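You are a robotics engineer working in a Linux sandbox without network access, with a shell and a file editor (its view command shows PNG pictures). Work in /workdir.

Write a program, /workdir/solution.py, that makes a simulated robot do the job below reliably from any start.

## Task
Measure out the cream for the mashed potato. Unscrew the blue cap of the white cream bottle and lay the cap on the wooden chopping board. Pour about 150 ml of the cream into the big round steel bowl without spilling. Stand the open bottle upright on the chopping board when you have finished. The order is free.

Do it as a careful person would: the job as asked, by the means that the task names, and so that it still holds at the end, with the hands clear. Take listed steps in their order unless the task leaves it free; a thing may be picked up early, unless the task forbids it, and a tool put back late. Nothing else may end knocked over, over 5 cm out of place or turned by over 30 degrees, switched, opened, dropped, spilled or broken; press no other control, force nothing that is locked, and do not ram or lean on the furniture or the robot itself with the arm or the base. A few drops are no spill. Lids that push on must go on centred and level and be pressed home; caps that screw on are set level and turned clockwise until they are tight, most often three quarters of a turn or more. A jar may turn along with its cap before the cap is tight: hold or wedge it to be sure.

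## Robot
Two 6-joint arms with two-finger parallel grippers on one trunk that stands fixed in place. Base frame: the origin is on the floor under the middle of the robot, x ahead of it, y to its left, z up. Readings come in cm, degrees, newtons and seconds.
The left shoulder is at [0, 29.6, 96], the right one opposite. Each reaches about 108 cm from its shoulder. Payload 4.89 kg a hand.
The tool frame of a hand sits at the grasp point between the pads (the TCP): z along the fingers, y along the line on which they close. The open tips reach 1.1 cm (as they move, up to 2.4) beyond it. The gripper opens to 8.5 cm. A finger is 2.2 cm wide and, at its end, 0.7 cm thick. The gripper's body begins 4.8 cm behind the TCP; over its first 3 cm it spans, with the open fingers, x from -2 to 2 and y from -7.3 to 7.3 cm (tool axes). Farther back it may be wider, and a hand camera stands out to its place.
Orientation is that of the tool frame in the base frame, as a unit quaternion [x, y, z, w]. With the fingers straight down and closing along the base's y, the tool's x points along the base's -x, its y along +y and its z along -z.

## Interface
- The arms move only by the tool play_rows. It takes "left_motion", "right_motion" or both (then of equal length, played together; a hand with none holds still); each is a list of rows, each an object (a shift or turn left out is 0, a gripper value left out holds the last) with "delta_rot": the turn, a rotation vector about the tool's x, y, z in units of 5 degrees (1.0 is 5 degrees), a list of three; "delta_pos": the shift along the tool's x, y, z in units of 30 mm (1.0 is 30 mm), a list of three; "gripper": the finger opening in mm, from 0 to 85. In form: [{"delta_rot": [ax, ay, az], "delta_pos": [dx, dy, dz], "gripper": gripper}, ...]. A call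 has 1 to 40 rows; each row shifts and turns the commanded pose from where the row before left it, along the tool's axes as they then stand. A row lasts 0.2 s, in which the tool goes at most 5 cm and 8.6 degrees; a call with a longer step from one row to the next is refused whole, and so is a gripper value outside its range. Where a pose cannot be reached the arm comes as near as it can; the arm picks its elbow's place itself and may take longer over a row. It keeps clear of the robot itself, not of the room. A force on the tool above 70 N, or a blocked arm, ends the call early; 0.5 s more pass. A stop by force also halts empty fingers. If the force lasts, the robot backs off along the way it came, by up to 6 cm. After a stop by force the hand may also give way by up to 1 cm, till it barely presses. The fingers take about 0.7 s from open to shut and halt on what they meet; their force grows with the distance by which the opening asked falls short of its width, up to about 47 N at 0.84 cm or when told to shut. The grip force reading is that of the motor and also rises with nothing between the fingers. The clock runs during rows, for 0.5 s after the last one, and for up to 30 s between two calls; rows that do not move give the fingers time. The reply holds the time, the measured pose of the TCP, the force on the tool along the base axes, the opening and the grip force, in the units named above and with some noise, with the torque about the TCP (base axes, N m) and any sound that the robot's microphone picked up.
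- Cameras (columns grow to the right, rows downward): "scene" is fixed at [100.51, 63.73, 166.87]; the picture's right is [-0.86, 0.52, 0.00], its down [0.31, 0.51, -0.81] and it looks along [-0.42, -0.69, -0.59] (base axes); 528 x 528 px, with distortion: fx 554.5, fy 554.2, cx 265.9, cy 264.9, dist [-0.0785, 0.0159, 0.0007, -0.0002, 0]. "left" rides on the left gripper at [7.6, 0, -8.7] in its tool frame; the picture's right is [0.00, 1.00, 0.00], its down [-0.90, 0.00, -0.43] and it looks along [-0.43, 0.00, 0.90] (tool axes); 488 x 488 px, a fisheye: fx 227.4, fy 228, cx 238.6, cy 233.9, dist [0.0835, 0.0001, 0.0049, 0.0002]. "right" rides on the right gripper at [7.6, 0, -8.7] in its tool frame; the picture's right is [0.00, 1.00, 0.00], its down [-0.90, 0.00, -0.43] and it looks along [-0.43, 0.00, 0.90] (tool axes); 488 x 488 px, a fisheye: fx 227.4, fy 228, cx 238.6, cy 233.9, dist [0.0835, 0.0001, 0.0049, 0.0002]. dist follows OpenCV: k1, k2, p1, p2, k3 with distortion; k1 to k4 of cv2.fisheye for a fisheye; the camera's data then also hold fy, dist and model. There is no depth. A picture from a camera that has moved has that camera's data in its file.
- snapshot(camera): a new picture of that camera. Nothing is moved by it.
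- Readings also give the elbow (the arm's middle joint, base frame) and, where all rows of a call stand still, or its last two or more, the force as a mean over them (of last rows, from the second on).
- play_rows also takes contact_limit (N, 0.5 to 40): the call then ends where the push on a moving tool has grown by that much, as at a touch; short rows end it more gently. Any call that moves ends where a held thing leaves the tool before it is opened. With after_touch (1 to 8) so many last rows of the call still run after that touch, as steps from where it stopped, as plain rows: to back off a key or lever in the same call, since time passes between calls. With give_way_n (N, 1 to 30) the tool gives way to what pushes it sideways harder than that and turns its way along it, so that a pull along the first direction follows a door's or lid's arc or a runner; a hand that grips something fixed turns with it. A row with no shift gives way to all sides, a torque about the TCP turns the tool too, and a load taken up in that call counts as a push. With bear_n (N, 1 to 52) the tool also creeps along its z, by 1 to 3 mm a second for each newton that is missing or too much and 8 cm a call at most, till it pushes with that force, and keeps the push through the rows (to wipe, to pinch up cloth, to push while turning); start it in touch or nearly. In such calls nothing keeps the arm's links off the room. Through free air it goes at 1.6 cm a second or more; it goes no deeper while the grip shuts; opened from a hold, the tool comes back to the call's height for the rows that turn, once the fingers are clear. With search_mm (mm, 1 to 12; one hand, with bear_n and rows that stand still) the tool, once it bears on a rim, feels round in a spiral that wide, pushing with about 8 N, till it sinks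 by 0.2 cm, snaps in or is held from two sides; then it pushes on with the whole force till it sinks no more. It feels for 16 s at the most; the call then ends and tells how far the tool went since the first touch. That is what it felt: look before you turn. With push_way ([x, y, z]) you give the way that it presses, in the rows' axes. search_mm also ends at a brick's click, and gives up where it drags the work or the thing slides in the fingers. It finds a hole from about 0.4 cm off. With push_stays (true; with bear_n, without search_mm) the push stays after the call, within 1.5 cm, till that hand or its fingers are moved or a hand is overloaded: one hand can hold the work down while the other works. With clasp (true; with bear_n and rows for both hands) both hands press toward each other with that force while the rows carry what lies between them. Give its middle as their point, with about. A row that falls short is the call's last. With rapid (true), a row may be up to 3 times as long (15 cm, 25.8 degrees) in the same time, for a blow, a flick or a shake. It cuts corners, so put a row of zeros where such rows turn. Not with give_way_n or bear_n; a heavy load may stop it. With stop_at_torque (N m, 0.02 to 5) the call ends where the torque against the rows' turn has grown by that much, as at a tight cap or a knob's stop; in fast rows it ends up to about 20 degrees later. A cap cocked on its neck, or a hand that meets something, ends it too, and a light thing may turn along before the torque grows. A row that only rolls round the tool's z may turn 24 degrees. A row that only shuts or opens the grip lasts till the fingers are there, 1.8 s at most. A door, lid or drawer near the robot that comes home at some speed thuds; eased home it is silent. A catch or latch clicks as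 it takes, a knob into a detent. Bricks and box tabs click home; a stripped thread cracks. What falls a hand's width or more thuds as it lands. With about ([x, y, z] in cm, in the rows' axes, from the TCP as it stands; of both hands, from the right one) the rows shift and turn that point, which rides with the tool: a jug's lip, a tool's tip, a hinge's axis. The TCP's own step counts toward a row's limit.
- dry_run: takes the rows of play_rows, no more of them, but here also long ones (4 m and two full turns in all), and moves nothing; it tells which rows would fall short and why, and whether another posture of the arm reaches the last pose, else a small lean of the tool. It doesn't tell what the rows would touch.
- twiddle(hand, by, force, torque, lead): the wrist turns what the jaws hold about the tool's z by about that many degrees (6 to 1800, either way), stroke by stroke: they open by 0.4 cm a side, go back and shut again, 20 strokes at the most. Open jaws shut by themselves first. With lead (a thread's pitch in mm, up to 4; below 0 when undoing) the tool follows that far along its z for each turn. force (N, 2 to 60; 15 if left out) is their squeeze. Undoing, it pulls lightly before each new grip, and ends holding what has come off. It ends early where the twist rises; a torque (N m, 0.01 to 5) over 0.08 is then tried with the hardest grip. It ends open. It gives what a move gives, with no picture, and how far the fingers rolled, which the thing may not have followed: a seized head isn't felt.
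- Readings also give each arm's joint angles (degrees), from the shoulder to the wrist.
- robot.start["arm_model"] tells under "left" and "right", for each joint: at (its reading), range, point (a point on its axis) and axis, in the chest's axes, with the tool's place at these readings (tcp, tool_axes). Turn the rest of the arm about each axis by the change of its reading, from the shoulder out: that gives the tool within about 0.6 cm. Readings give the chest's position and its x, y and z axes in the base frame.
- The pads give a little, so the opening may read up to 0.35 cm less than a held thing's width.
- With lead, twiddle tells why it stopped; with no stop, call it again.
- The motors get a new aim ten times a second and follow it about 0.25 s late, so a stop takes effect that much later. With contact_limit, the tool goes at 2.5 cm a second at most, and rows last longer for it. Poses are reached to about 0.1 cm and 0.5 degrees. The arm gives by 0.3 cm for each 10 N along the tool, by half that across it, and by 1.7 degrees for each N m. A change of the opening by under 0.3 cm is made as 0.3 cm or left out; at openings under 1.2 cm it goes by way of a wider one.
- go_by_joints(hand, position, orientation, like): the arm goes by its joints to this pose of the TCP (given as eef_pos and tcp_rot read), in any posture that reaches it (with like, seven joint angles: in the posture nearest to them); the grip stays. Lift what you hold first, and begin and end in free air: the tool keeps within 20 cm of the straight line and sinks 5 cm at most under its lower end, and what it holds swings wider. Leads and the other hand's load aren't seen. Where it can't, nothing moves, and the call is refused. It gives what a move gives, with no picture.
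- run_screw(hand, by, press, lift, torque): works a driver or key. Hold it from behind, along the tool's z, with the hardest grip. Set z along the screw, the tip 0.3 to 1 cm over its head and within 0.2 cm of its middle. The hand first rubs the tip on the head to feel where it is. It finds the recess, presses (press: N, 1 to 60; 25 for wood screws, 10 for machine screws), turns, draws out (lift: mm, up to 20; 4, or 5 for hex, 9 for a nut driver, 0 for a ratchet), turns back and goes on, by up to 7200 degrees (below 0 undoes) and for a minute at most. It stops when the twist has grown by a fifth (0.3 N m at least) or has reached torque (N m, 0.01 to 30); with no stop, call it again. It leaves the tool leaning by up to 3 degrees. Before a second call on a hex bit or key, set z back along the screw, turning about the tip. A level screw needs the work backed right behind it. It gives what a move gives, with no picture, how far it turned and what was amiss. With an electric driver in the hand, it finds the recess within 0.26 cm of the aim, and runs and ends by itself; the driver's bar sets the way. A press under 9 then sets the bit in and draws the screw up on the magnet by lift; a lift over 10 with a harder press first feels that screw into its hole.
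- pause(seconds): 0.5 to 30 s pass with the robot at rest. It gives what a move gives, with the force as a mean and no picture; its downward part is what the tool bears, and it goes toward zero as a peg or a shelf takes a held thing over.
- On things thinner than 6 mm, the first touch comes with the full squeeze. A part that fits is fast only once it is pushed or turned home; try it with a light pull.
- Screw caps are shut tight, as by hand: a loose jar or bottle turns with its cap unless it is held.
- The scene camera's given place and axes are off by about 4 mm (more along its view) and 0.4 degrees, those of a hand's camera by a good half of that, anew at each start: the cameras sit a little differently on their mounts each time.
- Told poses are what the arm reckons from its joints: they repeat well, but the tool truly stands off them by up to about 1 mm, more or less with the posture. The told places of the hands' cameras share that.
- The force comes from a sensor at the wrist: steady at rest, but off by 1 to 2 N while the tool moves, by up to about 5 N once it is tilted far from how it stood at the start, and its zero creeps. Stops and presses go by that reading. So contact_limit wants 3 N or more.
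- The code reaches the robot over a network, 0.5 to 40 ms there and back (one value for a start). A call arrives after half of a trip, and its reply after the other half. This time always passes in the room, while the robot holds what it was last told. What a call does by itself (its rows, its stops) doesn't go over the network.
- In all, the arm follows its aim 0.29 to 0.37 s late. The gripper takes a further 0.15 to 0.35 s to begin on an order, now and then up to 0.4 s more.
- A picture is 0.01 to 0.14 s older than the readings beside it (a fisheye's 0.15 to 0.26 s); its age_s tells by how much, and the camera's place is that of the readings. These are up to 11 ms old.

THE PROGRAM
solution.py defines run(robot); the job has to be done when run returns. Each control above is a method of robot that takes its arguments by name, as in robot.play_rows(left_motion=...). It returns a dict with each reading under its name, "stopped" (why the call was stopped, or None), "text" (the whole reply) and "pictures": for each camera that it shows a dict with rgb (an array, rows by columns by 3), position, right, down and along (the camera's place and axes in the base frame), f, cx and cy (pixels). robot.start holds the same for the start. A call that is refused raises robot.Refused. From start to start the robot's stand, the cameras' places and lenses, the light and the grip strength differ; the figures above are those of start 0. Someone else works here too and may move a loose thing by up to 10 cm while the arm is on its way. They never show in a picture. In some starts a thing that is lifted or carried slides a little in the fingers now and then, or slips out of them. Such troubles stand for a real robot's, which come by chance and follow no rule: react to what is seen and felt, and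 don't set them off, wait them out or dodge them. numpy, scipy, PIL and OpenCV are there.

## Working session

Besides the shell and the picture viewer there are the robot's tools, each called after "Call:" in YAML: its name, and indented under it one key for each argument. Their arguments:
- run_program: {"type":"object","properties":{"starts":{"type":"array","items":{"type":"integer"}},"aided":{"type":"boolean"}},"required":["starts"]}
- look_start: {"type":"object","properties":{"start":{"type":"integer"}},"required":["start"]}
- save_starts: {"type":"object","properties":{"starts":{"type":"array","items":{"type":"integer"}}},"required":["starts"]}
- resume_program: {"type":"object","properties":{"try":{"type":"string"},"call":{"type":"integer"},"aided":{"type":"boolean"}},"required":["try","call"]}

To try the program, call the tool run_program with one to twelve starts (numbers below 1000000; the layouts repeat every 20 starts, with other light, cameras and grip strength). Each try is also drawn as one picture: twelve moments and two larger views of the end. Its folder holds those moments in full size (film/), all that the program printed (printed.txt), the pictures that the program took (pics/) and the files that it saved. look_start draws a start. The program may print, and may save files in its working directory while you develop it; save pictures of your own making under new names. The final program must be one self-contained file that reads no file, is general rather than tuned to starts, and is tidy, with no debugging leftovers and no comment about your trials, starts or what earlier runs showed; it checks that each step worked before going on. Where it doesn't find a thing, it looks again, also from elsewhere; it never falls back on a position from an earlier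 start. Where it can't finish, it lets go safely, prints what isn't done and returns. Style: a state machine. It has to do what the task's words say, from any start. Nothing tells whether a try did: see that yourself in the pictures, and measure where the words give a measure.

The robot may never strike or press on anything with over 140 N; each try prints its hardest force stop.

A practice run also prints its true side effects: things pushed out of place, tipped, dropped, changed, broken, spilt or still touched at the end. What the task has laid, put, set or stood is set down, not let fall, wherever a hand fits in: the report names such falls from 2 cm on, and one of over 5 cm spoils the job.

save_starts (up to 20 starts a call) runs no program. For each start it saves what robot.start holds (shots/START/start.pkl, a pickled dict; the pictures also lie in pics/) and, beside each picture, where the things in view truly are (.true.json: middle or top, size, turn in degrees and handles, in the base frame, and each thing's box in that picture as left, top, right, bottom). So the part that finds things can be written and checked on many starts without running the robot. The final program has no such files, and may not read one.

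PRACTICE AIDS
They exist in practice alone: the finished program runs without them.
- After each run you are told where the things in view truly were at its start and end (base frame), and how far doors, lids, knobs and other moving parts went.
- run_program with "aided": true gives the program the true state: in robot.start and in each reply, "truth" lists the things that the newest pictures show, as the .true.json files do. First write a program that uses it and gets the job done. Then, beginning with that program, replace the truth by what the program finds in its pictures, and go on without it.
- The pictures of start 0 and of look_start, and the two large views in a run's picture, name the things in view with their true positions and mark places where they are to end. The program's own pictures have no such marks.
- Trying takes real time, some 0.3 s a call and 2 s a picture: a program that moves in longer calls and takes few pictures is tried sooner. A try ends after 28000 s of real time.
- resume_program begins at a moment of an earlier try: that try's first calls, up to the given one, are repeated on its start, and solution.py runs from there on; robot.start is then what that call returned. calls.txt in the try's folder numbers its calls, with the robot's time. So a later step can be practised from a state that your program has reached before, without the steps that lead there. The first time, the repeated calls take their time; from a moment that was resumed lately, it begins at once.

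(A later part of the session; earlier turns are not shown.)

View /workdir/view/scene_0.png

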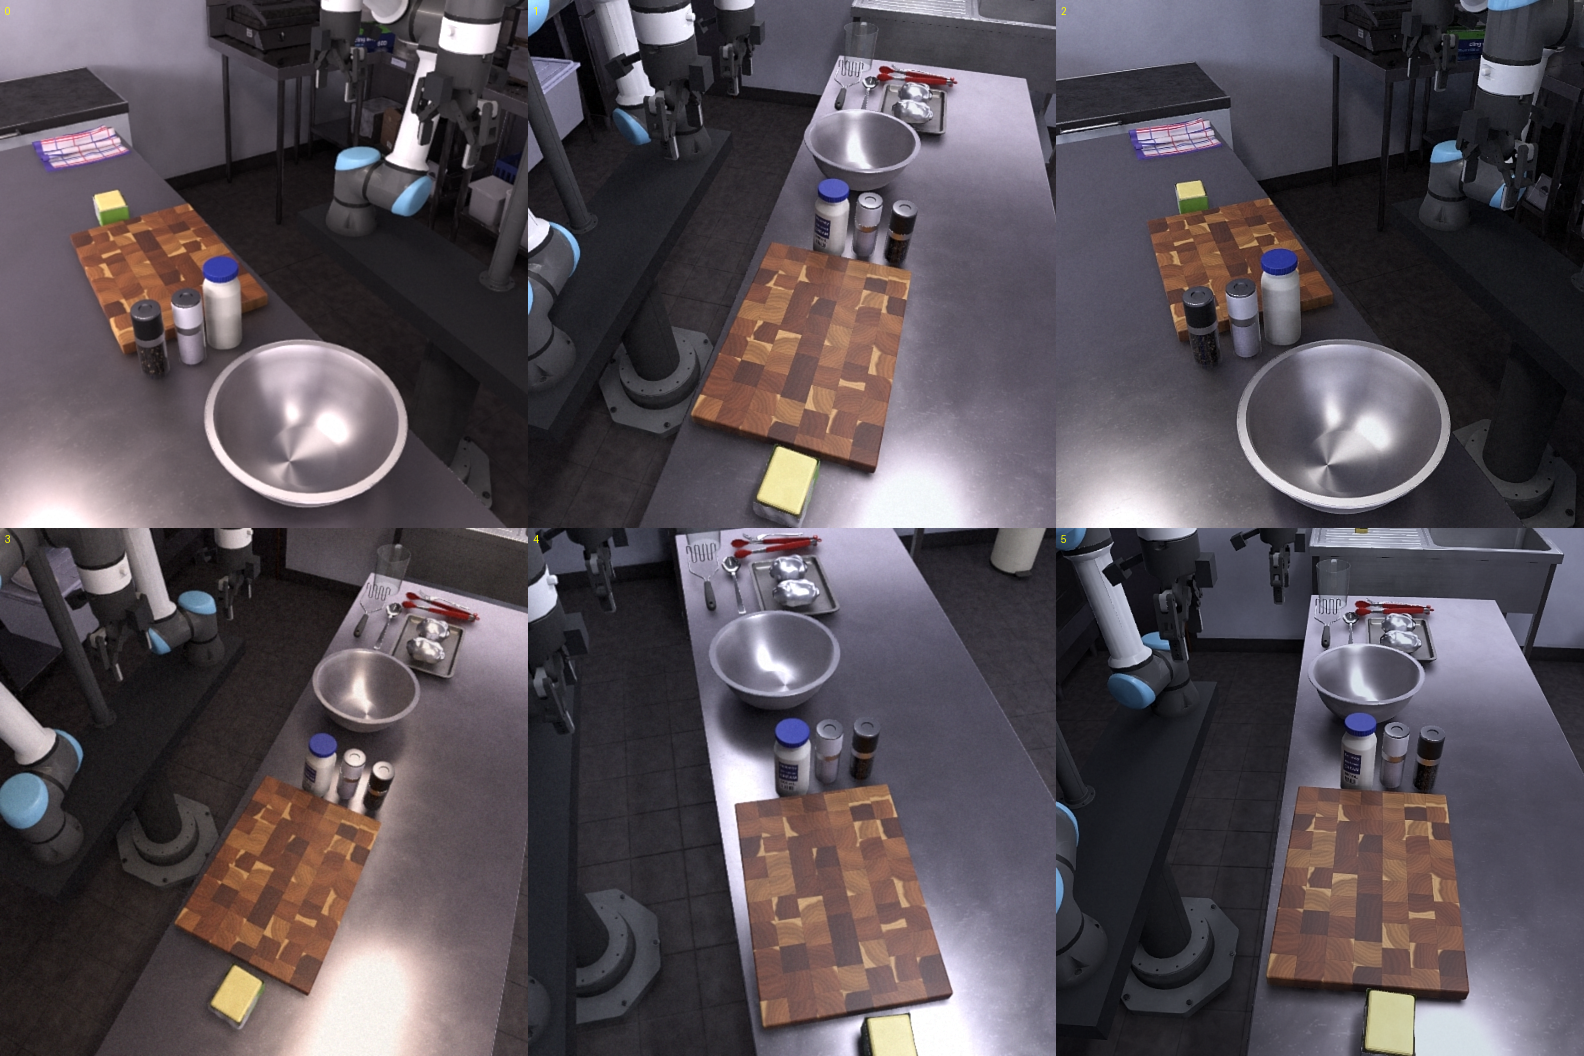

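View /workdir/view/scene_6.png

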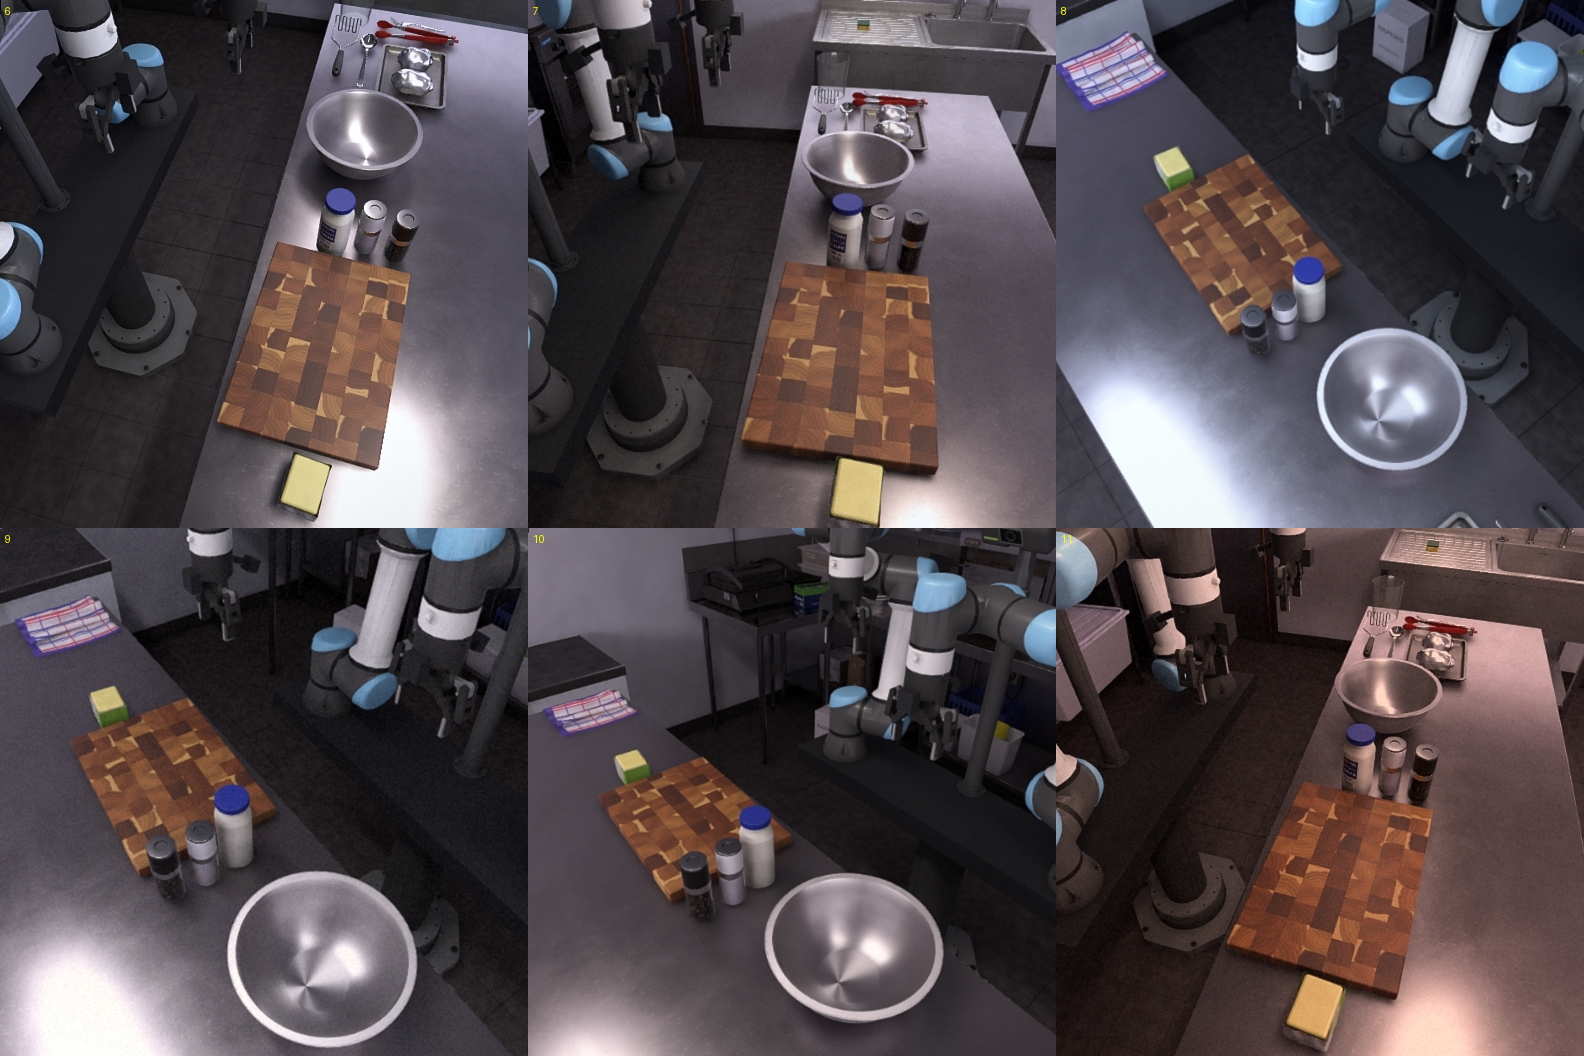

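View /workdir/view/scene_12.png

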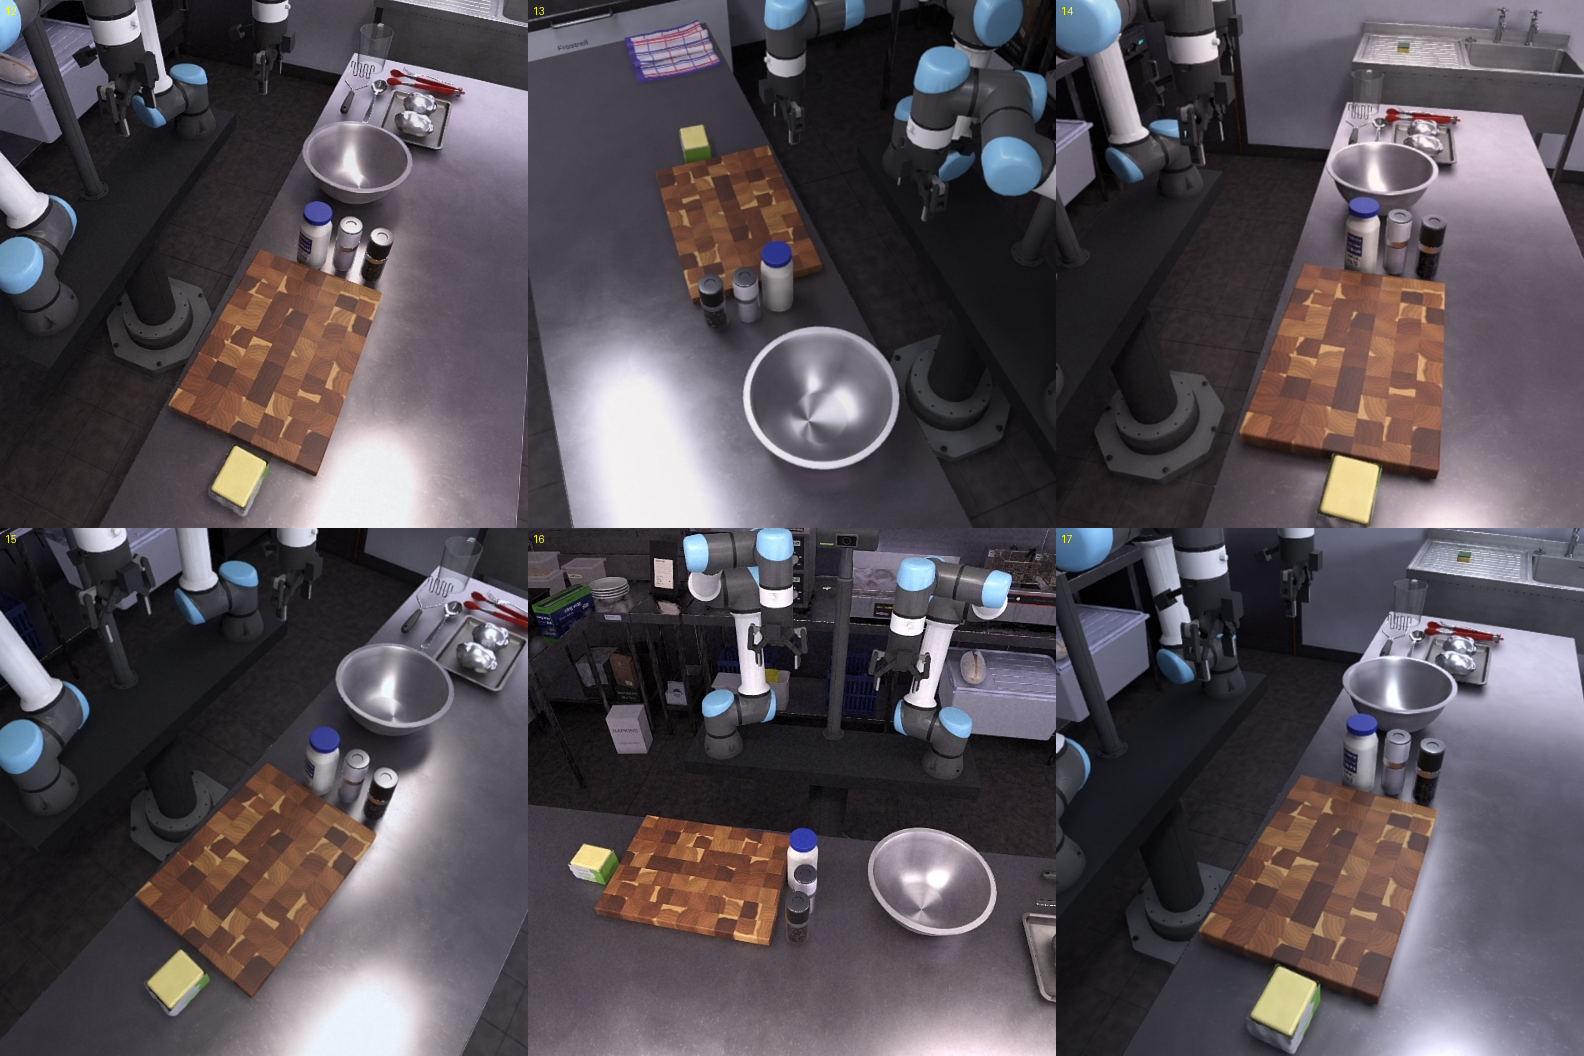

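```bash
cd /workdir; cat > dev/kin.py <<'E'
import numpy as np, pickle
from scipy.spatial.transform import Rotation as Rot
IDX=[0,1,3,4,5,6]
class Kin:
    def __init__(s,m,chest=(0,0,96)):
        s.at=np.array(m['at'])[IDX]; s.ax=np.array(m['axis'])[IDX]; s.ax/=np.linalg.norm(s.ax,axis=1)[:,None]
        s.pt=np.array(m['point'])[IDX]+chest; s.rng=np.array(m['range'])[IDX]
        s.tcp=np.array(m['tcp'])+chest; s.R=np.array(m['tool_axes']).T
    def fk(s,q):
        R=np.eye(3); t=np.zeros(3); pts=[]; axs=[]
        for i in range(6):
            pts.append(R@s.pt[i]+t); axs.append(R@s.ax[i])
            r=Rot.from_rotvec(s.ax[i]*np.radians(q[i]-s.at[i])).as_matrix()
            t=t+R@(s.pt[i]-r@s.pt[i]); R=R@r
        return R@s.tcp+t,R@s.R,np.array(pts),np.array(axs)
    def ik(s,p,R,q):
        q=np.array(q,float)
        for it in range(100):
            pp,RR,pts,axs=s.fk(q)
            e=np.r_[p-pp,30*Rot.from_matrix(R@RR.T).as_rotvec()]
            if np.linalg.norm(e)<1e-3: return q,True
            J=np.vstack([np.cross(axs,pp-pts).T,30*axs.T])
            dq=np.degrees(np.linalg.solve(J.T@J+0.5*np.eye(6),J.T@e))
            q+=dq*min(1,15/np.abs(dq).max())
        return q,False
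def side(az,pitch,camup):
    a,p=np.radians([az,pitch])
    z=np.array([np.cos(a)*np.cos(p),np.sin(a)*np.cos(p),-np.sin(p)])
    y=np.array([-np.sin(a),np.cos(a),0])*(-1 if camup else 1)
    return np.c_[np.cross(y,z),y,z]
if __name__=='__main__':
    np.set_printoptions(precision=1,suppress=True,linewidth=200)
    d=pickle.load(open('shots/0/start.pkl','rb'))
    for h in ['left','right']:
        k=Kin(d['arm_model'][h])
        for pitch in [0,20]:
          for az in [-30,0,30]:
            for p in [(65.8,-5,98.5),(68,15,112),(63,-24,102)]:
                q=k.at.copy()
                q,ok=k.ik(np.array(p),side(az,50,False),q)
                q,ok=k.ik(np.array(p),side(az,pitch,False),q)
                pts=k.fk(q)[2]
                print(h,pitch,az,p,ok,q,'elbow',pts[2],'w1',pts[3],'w2',pts[4])
E
python3 dev/kin.py
```

```text
left 0 -30 (65.8, -5, 98.5) True [ 27.1  49.9 102.8 242.7  87.1   0. ] elbow [ 34.6  26.6 123.4] w1 [50.6 18.4 88.5] w2 [44.8  7.1 88.5]
left 0 -30 (68, 15, 112) True [  2.1  26.5 118.3 234.8  62.1   0. ] elbow [ 24.9  40.6 134. ] w1 [ 47.5  39.8 102. ] w2 [ 47.   27.1 102. ]
left 0 -30 (63, -24, 102) True [ 44.3  56.5  77.9 224.4 104.3   0. ] elbow [ 30.9  16.7 119.4] w1 [50.9 -2.8 92. ] w2 [ 42.  -11.9  92. ]
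left 0 0 (65.8, -5, 98.5) True [ 39.7  54.8  89.8 234.6 129.7   0. ] elbow [ 32.3  19.3 120.5] w1 [49.7  4.8 88.5] w2 [41.6 -5.  88.5]
left 0 0 (68, 15, 112) True [ 18.8  29.1 113.5 232.6 108.8   0. ] elbow [ 25.3  34.7 133.1] w1 [ 47.9  27.  102. ] w2 [ 43.8  15.  102. ]
left 0 0 (63, -24, 102) True [ 53.1  67.   54.7 211.7 143.1   0. ] elbow [ 28.9  10.3 112.6] w1 [ 49.  -16.4  92. ] w2 [ 38.8 -24.   92. ]
left 0 30 (65.8, -5, 98.5) True [ 45.8  66.3  62.5 218.8 165.8   0. ] elbow [ 32.6  13.6 113.1] w1 [53.9 -8.3 88.5] w2 [ 44.8 -17.1  88.5]
left 0 30 (68, 15, 112) True [ 29.9  38.9  94.7 223.6 149.9   0. ] elbow [ 28.8  28.1 129.1] w1 [ 53.4  13.9 102. ] w2 [ 47.    2.9 102. ]
left 0 30 (63, -24, 102) False [ 56.3  96.4  -8.7 162.7 176.2  15. ] elbow [28.9  6.5 91.2] w1 [ 50.6 -26.1  92.8] w2 [ 40.  -33.1  92.8]
left 20 -30 (65.8, -5, 98.5) True [ 27.2  37.9 107.2 215.1  87.3  -1. ] elbow [ 28.9  29.5 129.5] w1 [48.9 19.2 97.4] w2 [43.1  7.9 97.4]
left 20 -30 (68, 15, 112) True [  3.   13.8 118.2 199.8  64.7  -9.9] elbow [ 16.1  40.8 137.3] w1 [ 45.2  39.2 111. ] w2 [ 44.5  26.6 111. ]
left 20 -30 (63, -24, 102) True [ 44.   46.2  82.5 198.1 103.1   4.9] elbow [ 27.6  20.2 125.4] w1 [ 49.6  -1.1 100.9] w2 [ 40.8 -10.2 100.9]
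left 20 0 (65.8, -5, 98.5) True [ 38.8  42.2  97.1 204.3 126.1  15.4] elbow [ 27.8  23.6 127.5] w1 [47.7  7.5 97.7] w2 [39.8 -2.4 97.7]
left 20 0 (68, 15, 112) True [ 18.2  17.1 113.8 199.9 107.1   6.4] elbow [ 17.7  37.4 136.6] w1 [ 45.8  28.2 110.9] w2 [ 41.9  16.1 110.9]
left 20 0 (63, -24, 102) True [ 52.2  53.4  66.7 179.4 137.9  23.8] elbow [ 26.4  14.6 121.3] w1 [ 47.2 -12.2 101.7] w2 [ 37.1 -20.  101.7]
left 20 30 (65.8, -5, 98.5) True [ 44.6  46.4  82.1 164.6 155.   51.2] elbow [ 27.4  19.9 125.3] w1 [ 49.3  -1.7 100.9] w2 [ 40.4 -10.7 100.9]
left 20 30 (68, 15, 112) True [ 28.6  24.6 100.4 180.1 143.4  29.3] elbow [ 21.2  32.9 134.6] w1 [ 49.4  17.5 112.1] w2 [ 43.3   6.4 112.1]
left 20 30 (63, -24, 102) True [ 55.3  60.3  42.9 115.9 159.5  76.4] elbow [ 26.5  11.3 117. ] w1 [ 48.2 -20.1 108.1] w2 [ 37.7 -27.4 108.1]
right 0 -30 (65.8, -5, 98.5) True [ 39.3  57.9  82.2 230.1 159.3  -0. ] elbow [ 33.4 -18.7 118.6] w1 [52.9 -2.7 88.5] w2 [44.8  7.1 88.5]
right 0 -30 (68, 15, 112) True [ 49.7  72.8  26.9 189.7 169.7  -0. ] elbow [ 31.7 -10.6 108.6] w1 [ 56.7  18.9 102. ] w2 [ 47.   27.1 102. ]
right 0 -30 (63, -24, 102) True [ 23.3  42.1 113.  245.1 143.3  -0. ] elbow [ 31.9 -30.1 127.6] w1 [ 47.1 -23.6  92. ] w2 [ 42.  -11.9  92. ]
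right 0 0 (65.8, -5, 98.5) True [ 31.   49.4 104.4 243.8 121.   -0. ] elbow [ 33.3 -24.8 123.7] w1 [ 48.1 -15.9  88.5] w2 [41.6 -5.  88.5]
right 0 0 (68, 15, 112) True [ 45.2  51.9  69.1 211.  135.2  -0. ] elbow [ 29.1 -17.8 122.2] w1 [ 52.8   6.  102. ] w2 [ 43.8  15.  102. ]
right 0 0 (63, -24, 102) True [  7.8  36.8 129.2 256.   97.8  -0. ] elbow [ 31.1 -37.9 130. ] w1 [ 40.5 -36.6  92. ] w2 [ 38.8 -24.   92. ]
right 0 30 (65.8, -5, 98.5) True [ 15.8  46.3 113.7 250.   75.8  -0. ] elbow [ 35.4 -33.  125.3] w1 [ 48.3 -29.3  88.5] w2 [ 44.8 -17.1  88.5]
right 0 30 (68, 15, 112) True [ 34.8  43.2  86.3 219.5  94.8  -0. ] elbow [ 29.5 -24.8 127. ] w1 [ 54.3  -7.5 102. ] w2 [ 47.    2.9 102. ]
right 0 30 (63, -24, 102) True [-12.2  36.4 130.7 257.1  47.8  -0. ] elbow [ 30.8 -46.7 130.2] w1 [ 39.4 -48.5  92. ] w2 [ 42.  -36.1  92. ]
right 20 -30 (65.8, -5, 98.5) True [ 38.   40.6  96.3 182.7 150.6  40.3] elbow [ 27.4 -24.4 128.3] w1 [48.4 -7.9 99.6] w2 [40.6  2.1 99.6]
right 20 -30 (68, 15, 112) True [ 48.7  49.2  53.  130.5 157.1  59.6] elbow [ 26.7 -17.4 123.8] w1 [ 52.   11.4 115.5] w2 [ 42.5  19.8 115.5]
right 20 -30 (63, -24, 102) True [ 21.8  26.  120.1 205.6 137.6  23.5] elbow [ 23.  -34.4 134.2] w1 [ 43.3 -26.3 101.7] w2 [ 38.6 -14.5 101.7]
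right 20 0 (65.8, -5, 98.5) True [ 30.1  36.2 110.3 213.7 118.1  11.2] elbow [ 27.4 -28.8 130.3] w1 [ 46.1 -17.9  97.6] w2 [39.7 -7.  97.6]
right 20 0 (68, 15, 112) True [ 44.3  41.   74.2 178.2 131.   18.4] elbow [ 25.5 -22.  128.1] w1 [ 50.9   2.7 111.4] w2 [ 42.   11.8 111.4]
right 20 0 (63, -24, 102) True [  7.5  20.6 132.2 222.7  97.    2.6] elbow [ 20.7 -39.4 135.8] w1 [ 38.5 -37.  100.9] w2 [ 36.8 -24.5 100.9]
right 20 30 (65.8, -5, 98.5) True [ 16.2  32.9 118.  220.4  77.1  -4.8] elbow [ 28.  -34.9 131.7] w1 [ 46.3 -29.5  97.4] w2 [ 42.7 -17.4  97.4]
right 20 30 (68, 15, 112) True [ 34.7  34.1  87.1 191.1  94.4   1.6] elbow [ 25.2 -27.9 131.2] w1 [ 52.7  -8.8 110.9] w2 [ 45.5   1.7 110.9]
right 20 30 (63, -24, 102) True [-10.6  18.5 134.8 217.7  52.3 -16.4] elbow [ 19.4 -43.8 136.3] w1 [ 36.7 -47.1 101.3] w2 [ 39.1 -34.6 101.3]
```

View /workdir/view/right_0.png

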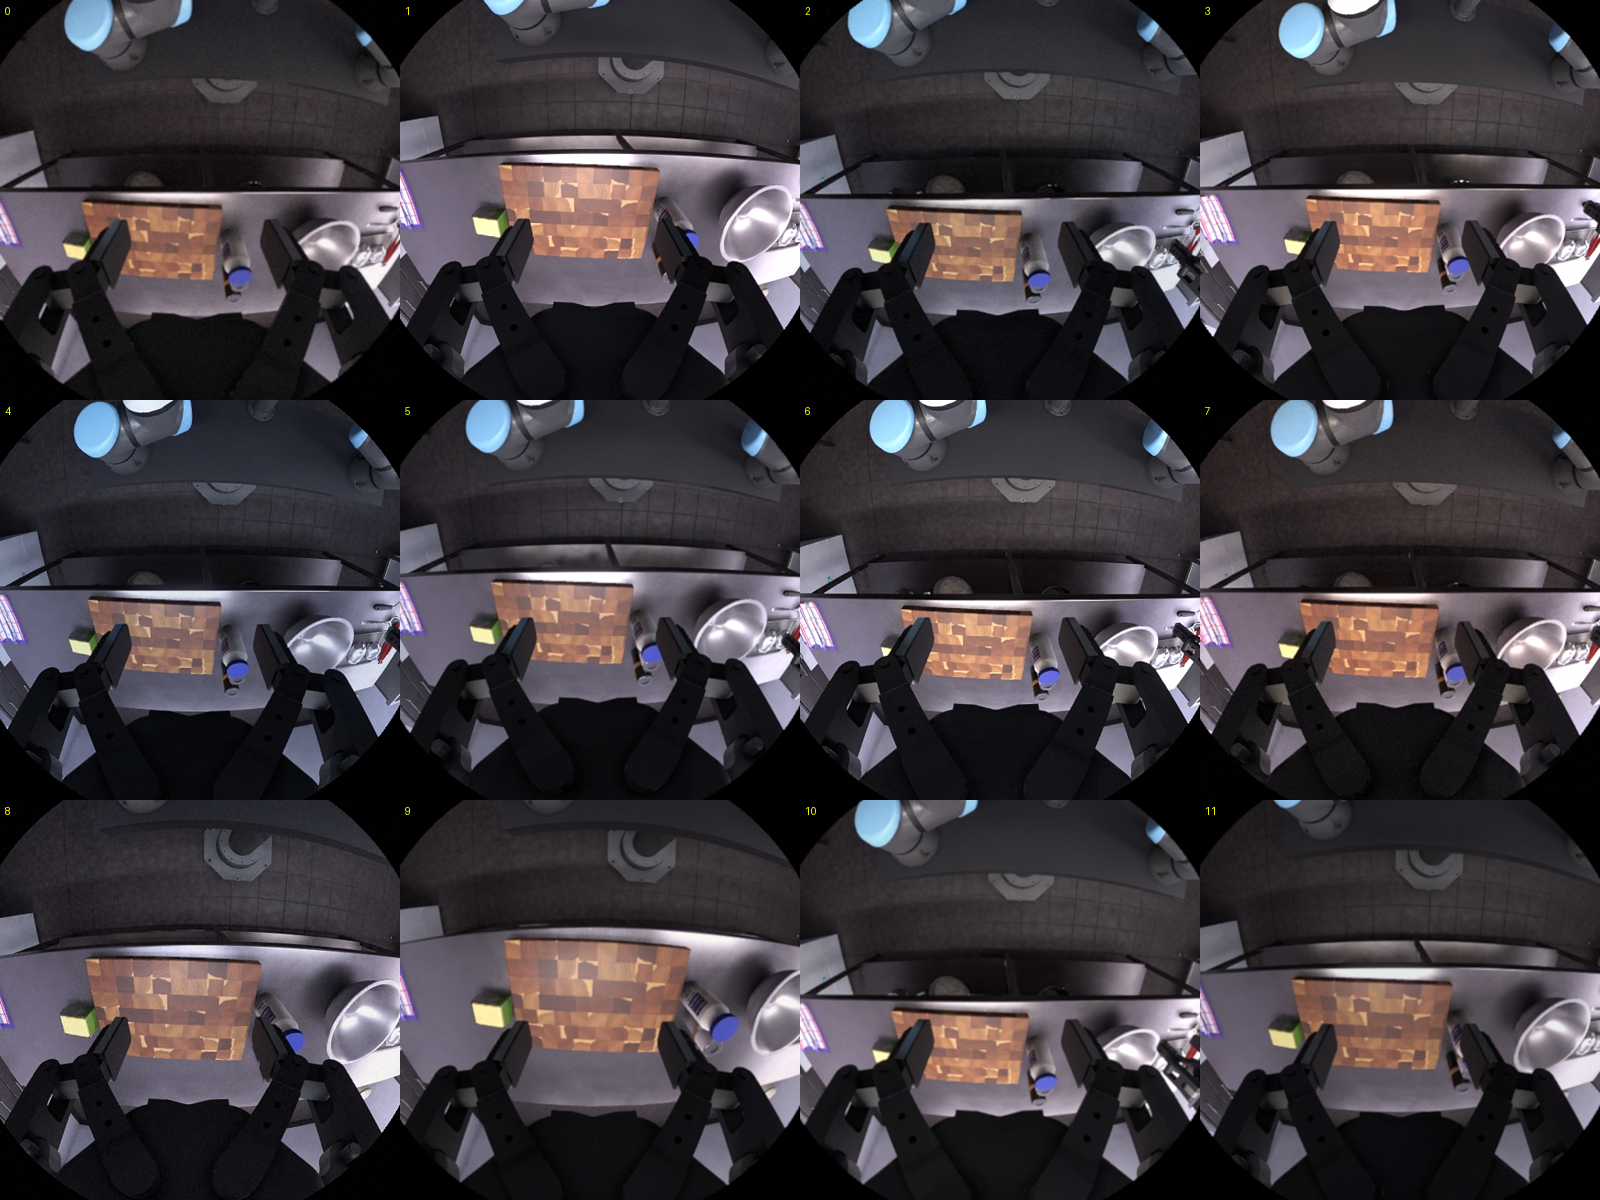

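```bash
cd /workdir; cat > dev/base.py <<'E'
import numpy as np, time, pickle
from scipy.spatial.transform import Rotation as Rot
np.set_printoptions(precision=3,suppress=True,linewidth=200)
def side(az,pitch=0,camup=True):
    a,p=np.radians([az,pitch])
    z=np.array([np.cos(a)*np.cos(p),np.sin(a)*np.cos(p),-np.sin(p)])
    y=np.array([-np.sin(a),np.cos(a),0])*(-1 if camup else 1)
    return np.c_[np.cross(y,z),y,z]
def down(yaw=0):
    return Rot.from_euler('z',yaw,degrees=True).as_matrix()@np.diag([-1.,1,-1])
class B:
    def __init__(s,robot):
        s.r=robot; s.last=robot.start; s.log=[]
    def pose(s,h):
        return np.array(s.last[h+'_eef_pos']),Rot.from_quat(s.last[h+'_tcp_rot']).as_matrix()
    def call(s,name,verbose=False,**k):
        r=getattr(s.r,name)(**k)
        if 'left_eef_pos' in r: s.last=r
        s.log.append((name,{kk:v for kk,v in k.items()},{kk:v for kk,v in r.items()}))
        if verbose: print('---',name,list(r.keys()),list(r.get('pictures',{}).keys()),'\n',r['text'])
        elif r.get('stopped'): print('STOP',name,r['stopped'])
        return r
    def rows(s,p0,R0,poses,step=3.0,ang=6.0,grip=None):
        out=[]
        for p1,R1 in poses:
            rv=Rot.from_matrix(R0.T@R1).as_rotvec(degrees=True)
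            n=max(1,int(np.ceil(max(np.linalg.norm(p1-p0)/step,np.linalg.norm(rv)/ang))))
            R=R0
            for i in range(n):
                row={'delta_pos':list(R.T@(p1-p0)/n/3),'delta_rot':list(rv/n/5)}
                if grip is not None: row['gripper']=grip
                out.append(row); R=R@Rot.from_rotvec(rv/n,degrees=True).as_matrix()
            p0,R0=np.array(p1,float),R1
        return out
    def move(s,h,p,R=None,step=3.0,ang=6.0,grip=None,verbose=False,**k):
        p0,R0=s.pose(h)
        if R is None: R=R0
        rows=s.rows(p0,R0,[(np.array(p,float),R)],step,ang,grip)
        for i in range(0,len(rows),40):
            r=s.call('play_rows',verbose,**{h+'_motion':rows[i:i+40]},**k)
            if r['stopped']: break
        pp,RR=s.pose(h)
        print('move',h,np.array(p),'err',pp-p,Rot.from_matrix(RR@R.T).as_rotvec(degrees=True),'t',r['time'],'F',r[h+'_contact_force'],'q',r[h+'_joint angles'])
        return r
    def grip(s,h,w,verbose=False):
        r=s.call('play_rows',verbose,**{h+'_motion':[{'gripper':w}]})
        print('grip',h,r[h+'_width'],r[h+'_finger_force'],r[h+'_contact_force'],r[h+'_torque'],r['time'])
        return r
    def save(s):
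        pickle.dump(s.log,open('log.pkl','wb'))
def things(r):
    return {t['name']:t for t in (r['truth']['things'] if isinstance(r['truth'],dict) else r['truth'])}
E
cat > dev/e1.py <<'E'
def run(robot):
    b=B(robot)
    print(robot.start['truth'])
    print([a for a in dir(robot) if not a.startswith('_')])
    T=things(robot.start); c=np.array(T['cream cap']['centre'])
    for d in (0.5,2,5): b.call('pause',d==0.5,seconds=d); print(b.last['left_contact_force'],b.last['left_torque'],b.last['right_contact_force'])
    b.move('right',[50,-35,130],down(0),verbose=True)
    R=side(-15)
    try:
        b.call('go_by_joints',True,hand='left',position=[52,5,122],orientation=list(Rot.from_matrix(R).as_quat()),like=[27,10,0,90,80,-90,0])
    except robot.Refused as e:
        print('refused',e); b.save(); return
    b.call('snapshot',True,camera='scene')
    g=np.array([c[0],c[1],97.0])
    b.move('left',g-R[:,2]*12,R)
    b.call('snapshot',camera='left')
    b.move('right',[c[0],c[1],120],down(0))
    r=b.call('snapshot',camera='right'); print(r.get('truth'))
    T=things(r); c=np.array(T['cream cap']['centre']); g=np.array([c[0],c[1],97.0])
    b.move('left',g-R[:,2]*12,R)
    b.move('left',g,R,step=1.5,contact_limit=8)
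    b.call('snapshot',camera='left')
    b.grip('left',0,True)
    b.call('snapshot',camera='left')
    b.call('snapshot',camera='scene')
    b.move('right',[c[0],c[1],107.6],down(0),step=1.5)
    b.call('snapshot',camera='right')
    b.call('twiddle',True,hand='right',by=-720,force=40,torque=2.5,lead=-3)
    b.call('snapshot',camera='left')
    b.call('snapshot',camera='right')
    b.call('snapshot',camera='scene')
    b.save()
E
cat dev/base.py dev/e1.py > solution.py
```

```text
(no output)
```

Call:
run_program:
  starts: [0]
  aided: true

```text
start 0: the program ran to its end; ended at 56 s after 22 calls; force stops 0; side effects: cream is still touched; cream/cap is still touched; picture: runs/002_start0/film.png
truly, at the start (base frame, cm): cream bottle middle [65.8, -8.5, 98.7], turned 65.0 degrees; steel mixing bowl middle [68.0, 22.0, 95.9], turned 90.0 degrees; chopping board top [68.0, -34.8, 93.2], turned 90.0 degrees; cream cap middle [65.8, -8.5, 107.0], turned 65.0 degrees
truly, at the end (base frame, cm): cream bottle middle [65.9, -8.5, 98.7], turned 68.0 degrees; steel mixing bowl middle [68.0, 22.0, 95.9], turned 90.0 degrees; chopping board top [68.0, -34.8, 93.2], turned 90.0 degrees; cream cap middle [65.9, -8.4, 107.8], turned 55.0 degrees; salt mill middle [73.5, -7.0, 94.9], turned 90.0 degrees; salt mill head middle [73.5, -7.0, 102.2], turned to 0.0 degrees (shut 0.0, open 360.0); pepper mill middle [80.8, -7.8, 94.9], turned 90.0 degrees; pepper mill head middle [80.8, -7.8, 102.2], turned to 0.0 degrees (shut 0.0, open 360.0); end-grain chopping board middle [68.0, -34.8, 91.6], turned 87.0 degrees
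truly, parts that move: salt mill head turns from 0 (shut) to 360 (open) degrees: 0 at the start, 0 to 0 on the way, 0 at the end; pepper mill head turns from 0 (shut) to 360 (open) degrees: 0 at the start, 0 to 0 on the way, 0 at the end
s', 'left_elbow', 'right_eef_pos', 'right_tcp_rot', 'right_contact_force', 'right_mean force', 'right_torque', 'right_width', 'right_finger_force', 'right_joint angles', 'right_elbow', "left joints allow a turn about the tool's z of", 'chest position', 'chest axes', 'truth', 'pictures'] [] 
 time: 29.6
left_eef_pos: [65.84, -8.48, 96.99]
left_tcp_rot: [0.701, -0.092, 0.701, 0.092]
left_contact_force: [-0.4, -0.5, 3.8]
left_mean force: [-0.34, -0.49, 3.77]
left_torque: [0.11, 0.52, 0.02]
left_width: 6.88
left_finger_force: 46.2
left_joint angles: [37.0, 35.2, 0.0, 92.0, 37.1, -111.9, 0.1]
left_elbow: [25.21, 26.7, 130.7]
right_eef_pos: [65.85, -8.57, 120.03]
right_tcp_rot: [0.0, 1.0, 0.0, 0.0]
right_contact_force: [-0.5, 0.0, 0.1]
right_mean force: [-0.31, 0.13, 0.1]
right_torque: [0.0, -0.08, 0.01]
right_width: 8.51
right_finger_force: 0.0
right_joint angles: [17.9, 27.3, 0.0, 47.2, 74.5, 90.0, 17.9]
right_elbow: [24.29, -35.3, 133.82]
left joints allow a turn about the tool's z of: [170.0, -170.0]
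chest position: [-0.0, 0.0, 96.0]
chest axes: [[1.0, 0.0, 0.0], [0.0, 1.0, 0.0], [0.0, 0.0, 1.0]]
grip left 6.88 46.2 [-0.4, -0.5, 3.8] [0.11, 0.52, 0.02] 29.6
move right [ 65.8  -8.5 107.6] err [-0.06  0.02  0.06] [0. 0. 0.] t 32.1 F [-0.1, 0.0, 0.1] q [18.0, 25.2, 0.0, 68.6, 93.7, 90.0, 18.0]
--- twiddle ['stopped', 'text', 'time', 'left_eef_pos', 'left_tcp_rot', 'left_contact_force', 'left_torque', 'left_width', 'left_finger_force', 'left_joint angles', 'left_elbow', 'right_eef_pos', 'right_tcp_rot', 'right_contact_force', 'right_torque', 'right_width', 'right_finger_force', 'right_joint angles', 'right_elbow', 'chest position', 'chest axes', 'fingers rolled', 'strokes', 'truth', 'pictures'] [] 
 time: 56.3
left_eef_pos: [65.84, -8.44, 96.98]
left_tcp_rot: [0.701, -0.09, 0.701, 0.091]
left_contact_force: [0.1, 0.2, 3.5]
left_torque: [0.12, 0.47, -0.07]
left_width: 6.81
left_finger_force: 43.5
left_joint angles: [37.1, 35.3, 0.0, 91.9, 37.1, -112.3, 0.1]
left_elbow: [25.21, 26.7, 130.7]
right_eef_pos: [65.8, -8.4, 108.48]
right_tcp_rot: [0.996, -0.089, -0.001, 0.0]
right_contact_force: [0.0, 0.2, -0.3]
right_torque: [-0.03, -0.01, 0.0]
right_width: 6.28
right_finger_force: 46.0
right_joint angles: [18.0, 25.3, 0.0, 67.3, 92.5, 89.9, -151.8]
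right_elbow: [22.99, -35.69, 134.39]
chest position: [-0.0, 0.0, 96.0]
chest axes: [[1.0, 0.0, 0.0], [0.0, 1.0, 0.0], [0.0, 0.0, 1.0]]
fingers rolled: -350.0
strokes: 3
stopped: it has come off its thread and is still held
```

```bash
cd /workdir; ls -R runs/002_start0 | head -60; cut -c1-330 runs/002_start0/printed.txt | grep -v '^right_\|^chest' | head -90; cat runs/002_start0/calls.txt | cut -c1-150
```

```text
runs/002_start0:
calls.txt
film
film.png
log.pkl
pics
printed.txt
solution.py

runs/002_start0/film:
00_0s.png
01_9s.png
02_16s.png
03_16s.png
04_16s.png
05_21s.png
06_28s.png
07_30s.png
08_56s.png
09_56s.png
10_56s.png
11_56s.png

runs/002_start0/pics:
000_left.json
000_left.png
000_right.json
000_right.png
000_scene.json
000_scene.png
008_scene.json
008_scene.png
010_left.json
010_left.png
013_right.json
013_right.png
017_left.json
017_left.png
019_left.json
019_left.png
020_scene.json
020_scene.png
022_right.json
022_right.png
025_left.json
025_left.png
026_right.json
026_right.png
027_scene.json
027_scene.png
[{'name': 'cream bottle', 'centre': [65.8, -8.5, 98.7], 'size': [6.9, 6.9, 17.4], 'yaw': 65.0, 'tilt': 0, 'foot_top_z': [90.0, 107.4]}, {'name': 'steel mixing bowl', 'centre': [68.0, 22.0, 95.9], 'size': [29.4, 29.4, 11.8], 'yaw': 90.0, 'tilt': 0, 'foot_top_z': [90.0, 101.8]}, {'name': 'chopping board', 'top': [68.0, -34.8, 93.2
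['Refused', 'start']
--- pause ['stopped', 'text', 'time', 'left_eef_pos', 'left_tcp_rot', 'left_contact_force', 'left_mean force', 'left_torque', 'left_width', 'left_finger_force', 'left_joint angles', 'left_elbow', 'right_eef_pos', 'right_tcp_rot', 'right_contact_force', 'right_mean force', 'right_torque', 'right_width', 'right_finger_force', 'rig
 time: 1.0
left_eef_pos: [36.82, 12.2, 131.93]
left_tcp_rot: [0.0, 1.0, 0.0, 0.0]
left_contact_force: [-0.1, -0.2, 0.1]
left_mean force: [-0.03, 0.03, 0.17]
left_torque: [0.02, -0.01, 0.0]
left_width: 8.51
left_finger_force: 0.2
left_joint angles: [25.8, -5.6, 0.0, 68.5, 62.9, 90.0, 25.8]
left_elbow: [1.89, 43.2, 138.29]
[-0.1, -0.2, 0.1] [0.02, -0.01, 0.0] [-0.1, -0.1, -0.1]
[-0.1, 0.0, 0.2] [-0.01, -0.01, 0.0] [-0.1, 0.0, 0.1]
[0.0, -0.2, 0.3] [0.03, 0.01, -0.01] [-0.2, -0.1, -0.1]
--- play_rows ['stopped', 'text', 'time', 'left_eef_pos', 'left_tcp_rot', 'left_contact_force', 'left_torque', 'left_width', 'left_finger_force', 'left_joint angles', 'left_elbow', 'right_eef_pos', 'right_tcp_rot', 'right_contact_force', 'right_torque', 'right_width', 'right_finger_force', 'right_joint angles', 'right_elbow', "r
 time: 11.3
left_eef_pos: [36.79, 12.21, 131.95]
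left_tcp_rot: [0.0, 1.0, 0.0, 0.0]
left_contact_force: [-0.3, 0.4, 0.2]
left_torque: [-0.06, -0.03, 0.01]
left_width: 8.51
left_finger_force: 0.1
left_joint angles: [25.8, -5.6, 0.0, 68.5, 62.9, 90.0, 25.8]
left_elbow: [1.89, 43.2, 138.29]
right joints allow a turn about the tool's z of: [180.0, -160.0]
move right [ 50 -35 130] err [-0.03  0.05 -0.04] [0.115 0.115 0.   ] t 11.3 F [-0.2, 0.4, 0.1] q [-8.5, -4.5, 0.0, 70.7, 66.1, 89.9, -8.5]
--- go_by_joints ['stopped', 'text', 'time', 'left_eef_pos', 'left_tcp_rot', 'left_contact_force', 'left_torque', 'left_width', 'left_finger_force', 'left_joint angles', 'left_elbow', 'right_eef_pos', 'right_tcp_rot', 'right_contact_force', 'right_torque', 'right_width', 'right_finger_force', 'right_joint angles', 'right_elbow',
 time: 16.0
left_eef_pos: [51.98, 5.02, 122.01]
left_tcp_rot: [0.701, -0.092, 0.701, 0.093]
left_contact_force: [0.5, -0.4, 3.8]
left_torque: [0.13, 0.52, -0.01]
left_width: 8.51
left_finger_force: 0.1
left_joint angles: [33.0, -4.0, 0.0, 103.3, 9.3, -108.0, 0.2]
left_elbow: [3.1, 43.01, 138.39]
--- snapshot ['stopped', 'text', 'taken', 'truth', 'pictures'] ['scene'] 
 taken
move left [54.209 -5.394 97.   ] err [-0.029  0.054 -0.01 ] [-0.161  0.021 -0.114] t 18.6 F [0.1, -0.3, 4.0] q [42.6, 25.2, 0.0, 109.3, 44.6, -117.6, 0.1]
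move right [ 65.8  -8.5 120. ] err [ 0.02 -0.04  0.07] [-0.115  0.115  0.   ] t 21.5 F [-0.3, -0.1, 0.1] q [18.0, 27.4, 0.0, 47.0, 74.3, 90.1, 18.0]
[{'name': 'cream bottle', 'centre': [65.8, -8.5, 98.7], 'size': [6.9, 6.9, 17.4], 'yaw': 65.0, 'tilt': 0, 'foot_top_z': [90.0, 107.4]}, {'name': 'steel mixing bowl', 'centre': [68.0, 22.0, 95.9], 'size': [29.4, 29.4, 11.8], 'yaw': 90.0, 'tilt': 0, 'foot_top_z': [90.0, 101.8]}, {'name': 'chopping board', 'top': [68.0, -34.8, 93.2
move left [54.209 -5.394 97.   ] err [-0.009  0.034 -0.02 ] [ 0.3   -0.203 -0.114] t 22.3 F [0.4, -0.2, 3.6] q [42.6, 25.2, 0.0, 109.3, 44.7, -117.6, -0.4]
move left [65.8 -8.5 97. ] err [ 0.05  0.02 -0.02] [-0.08   0.011 -0.034] t 27.8 F [-0.2, -0.5, 3.6] q [37.0, 35.2, 0.0, 92.0, 37.1, -112.0, 0.2]
--- play_rows ['stopped', 'text', 'time', 'left_eef_pos', 'left_tcp_rot', 'left_contact_force', 'left_mean force', 'left_torque', 'left_width', 'left_finger_force', 'left_joint angles', 'left_elbow', 'right_eef_pos', 'right_tcp_rot', 'right_contact_force', 'right_mean force', 'right_torque', 'right_width', 'right_finger_force', 
 time: 29.6
left_eef_pos: [65.84, -8.48, 96.99]
left_tcp_rot: [0.701, -0.092, 0.701, 0.092]
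left_contact_force: [-0.4, -0.5, 3.8]
left_mean force: [-0.34, -0.49, 3.77]
left_torque: [0.11, 0.52, 0.02]
left_width: 6.88
left_finger_force: 46.2
left_joint angles: [37.0, 35.2, 0.0, 92.0, 37.1, -111.9, 0.1]
left_elbow: [25.21, 26.7, 130.7]
left joints allow a turn about the tool's z of: [170.0, -170.0]
grip left 6.88 46.2 [-0.4, -0.5, 3.8] [0.11, 0.52, 0.02] 29.6
move right [ 65.8  -8.5 107.6] err [-0.06  0.02  0.06] [0. 0. 0.] t 32.1 F [-0.1, 0.0, 0.1] q [18.0, 25.2, 0.0, 68.6, 93.7, 90.0, 18.0]
--- twiddle ['stopped', 'text', 'time', 'left_eef_pos', 'left_tcp_rot', 'left_contact_force', 'left_torque', 'left_width', 'left_finger_force', 'left_joint angles', 'left_elbow', 'right_eef_pos', 'right_tcp_rot', 'right_contact_force', 'right_torque', 'right_width', 'right_finger_force', 'right_joint angles', 'right_elbow', 'che
 time: 56.3
left_eef_pos: [65.84, -8.44, 96.98]
left_tcp_rot: [0.701, -0.09, 0.701, 0.091]
left_contact_force: [0.1, 0.2, 3.5]
left_torque: [0.12, 0.47, -0.07]
left_width: 6.81
left_finger_force: 43.5
left_joint angles: [37.1, 35.3, 0.0, 91.9, 37.1, -112.3, 0.1]
left_elbow: [25.21, 26.7, 130.7]
fingers rolled: -350.0
strokes: 3
stopped: it has come off its thread and is still held
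1 1.0 s pause
2 3.6 s pause
3 9.1 s pause
4 11.3 s play_rows
5 16.0 s go_by_joints
6 16.0 s snapshot
7 18.6 s play_rows
8 18.7 s snapshot
9 21.5 s play_rows
10 21.5 s snapshot
11 22.3 s play_rows
12 27.8 s play_rows
13 27.9 s snapshot
14 29.6 s play_rows
15 29.7 s snapshot
16 29.7 s snapshot
17 32.1 s play_rows
18 32.2 s snapshot
19 56.3 s twiddle
20 56.3 s snapshot
21 56.4 s snapshot
22 56.4 s snapshot
```

View /workdir/runs/002_start0/film.png

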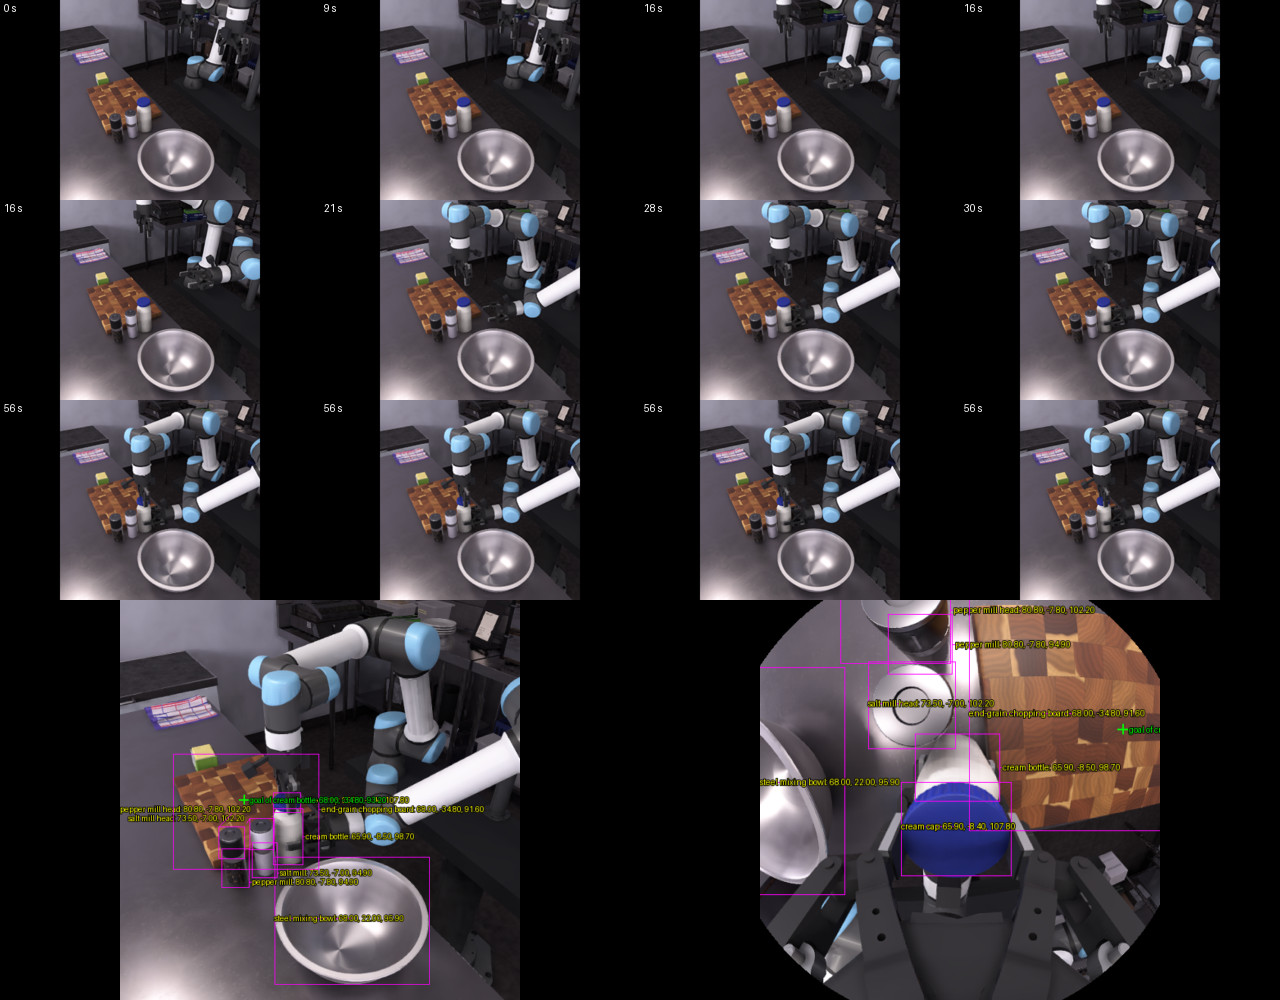

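```bash
cd /workdir; cat > dev/mont.py <<'E'
import sys
from PIL import Image, ImageDraw
out=sys.argv[1]; cols=int(sys.argv[2]); W=int(sys.argv[3]); fs=sys.argv[4:]
rows=(len(fs)+cols-1)//cols
im=Image.new('RGB',(W*cols,W*rows))
for i,f in enumerate(fs):
    a=Image.open(f).convert('RGB').resize((W,W),Image.LANCZOS)
    p=f.split('/'); ImageDraw.Draw(a).text((3,3),(p[1] if len(p)>2 else '')+' '+p[-1],fill=(255,255,0))
    im.paste(a,((i%cols)*W,(i//cols)*W))
im.save(out)
E
P=runs/002_start0/pics; python3 dev/mont.py view/m.png 3 488 $P/010_left.png $P/013_right.png $P/019_left.png $P/022_right.png $P/025_left.png $P/026_right.png
```

```text
(no output)
```

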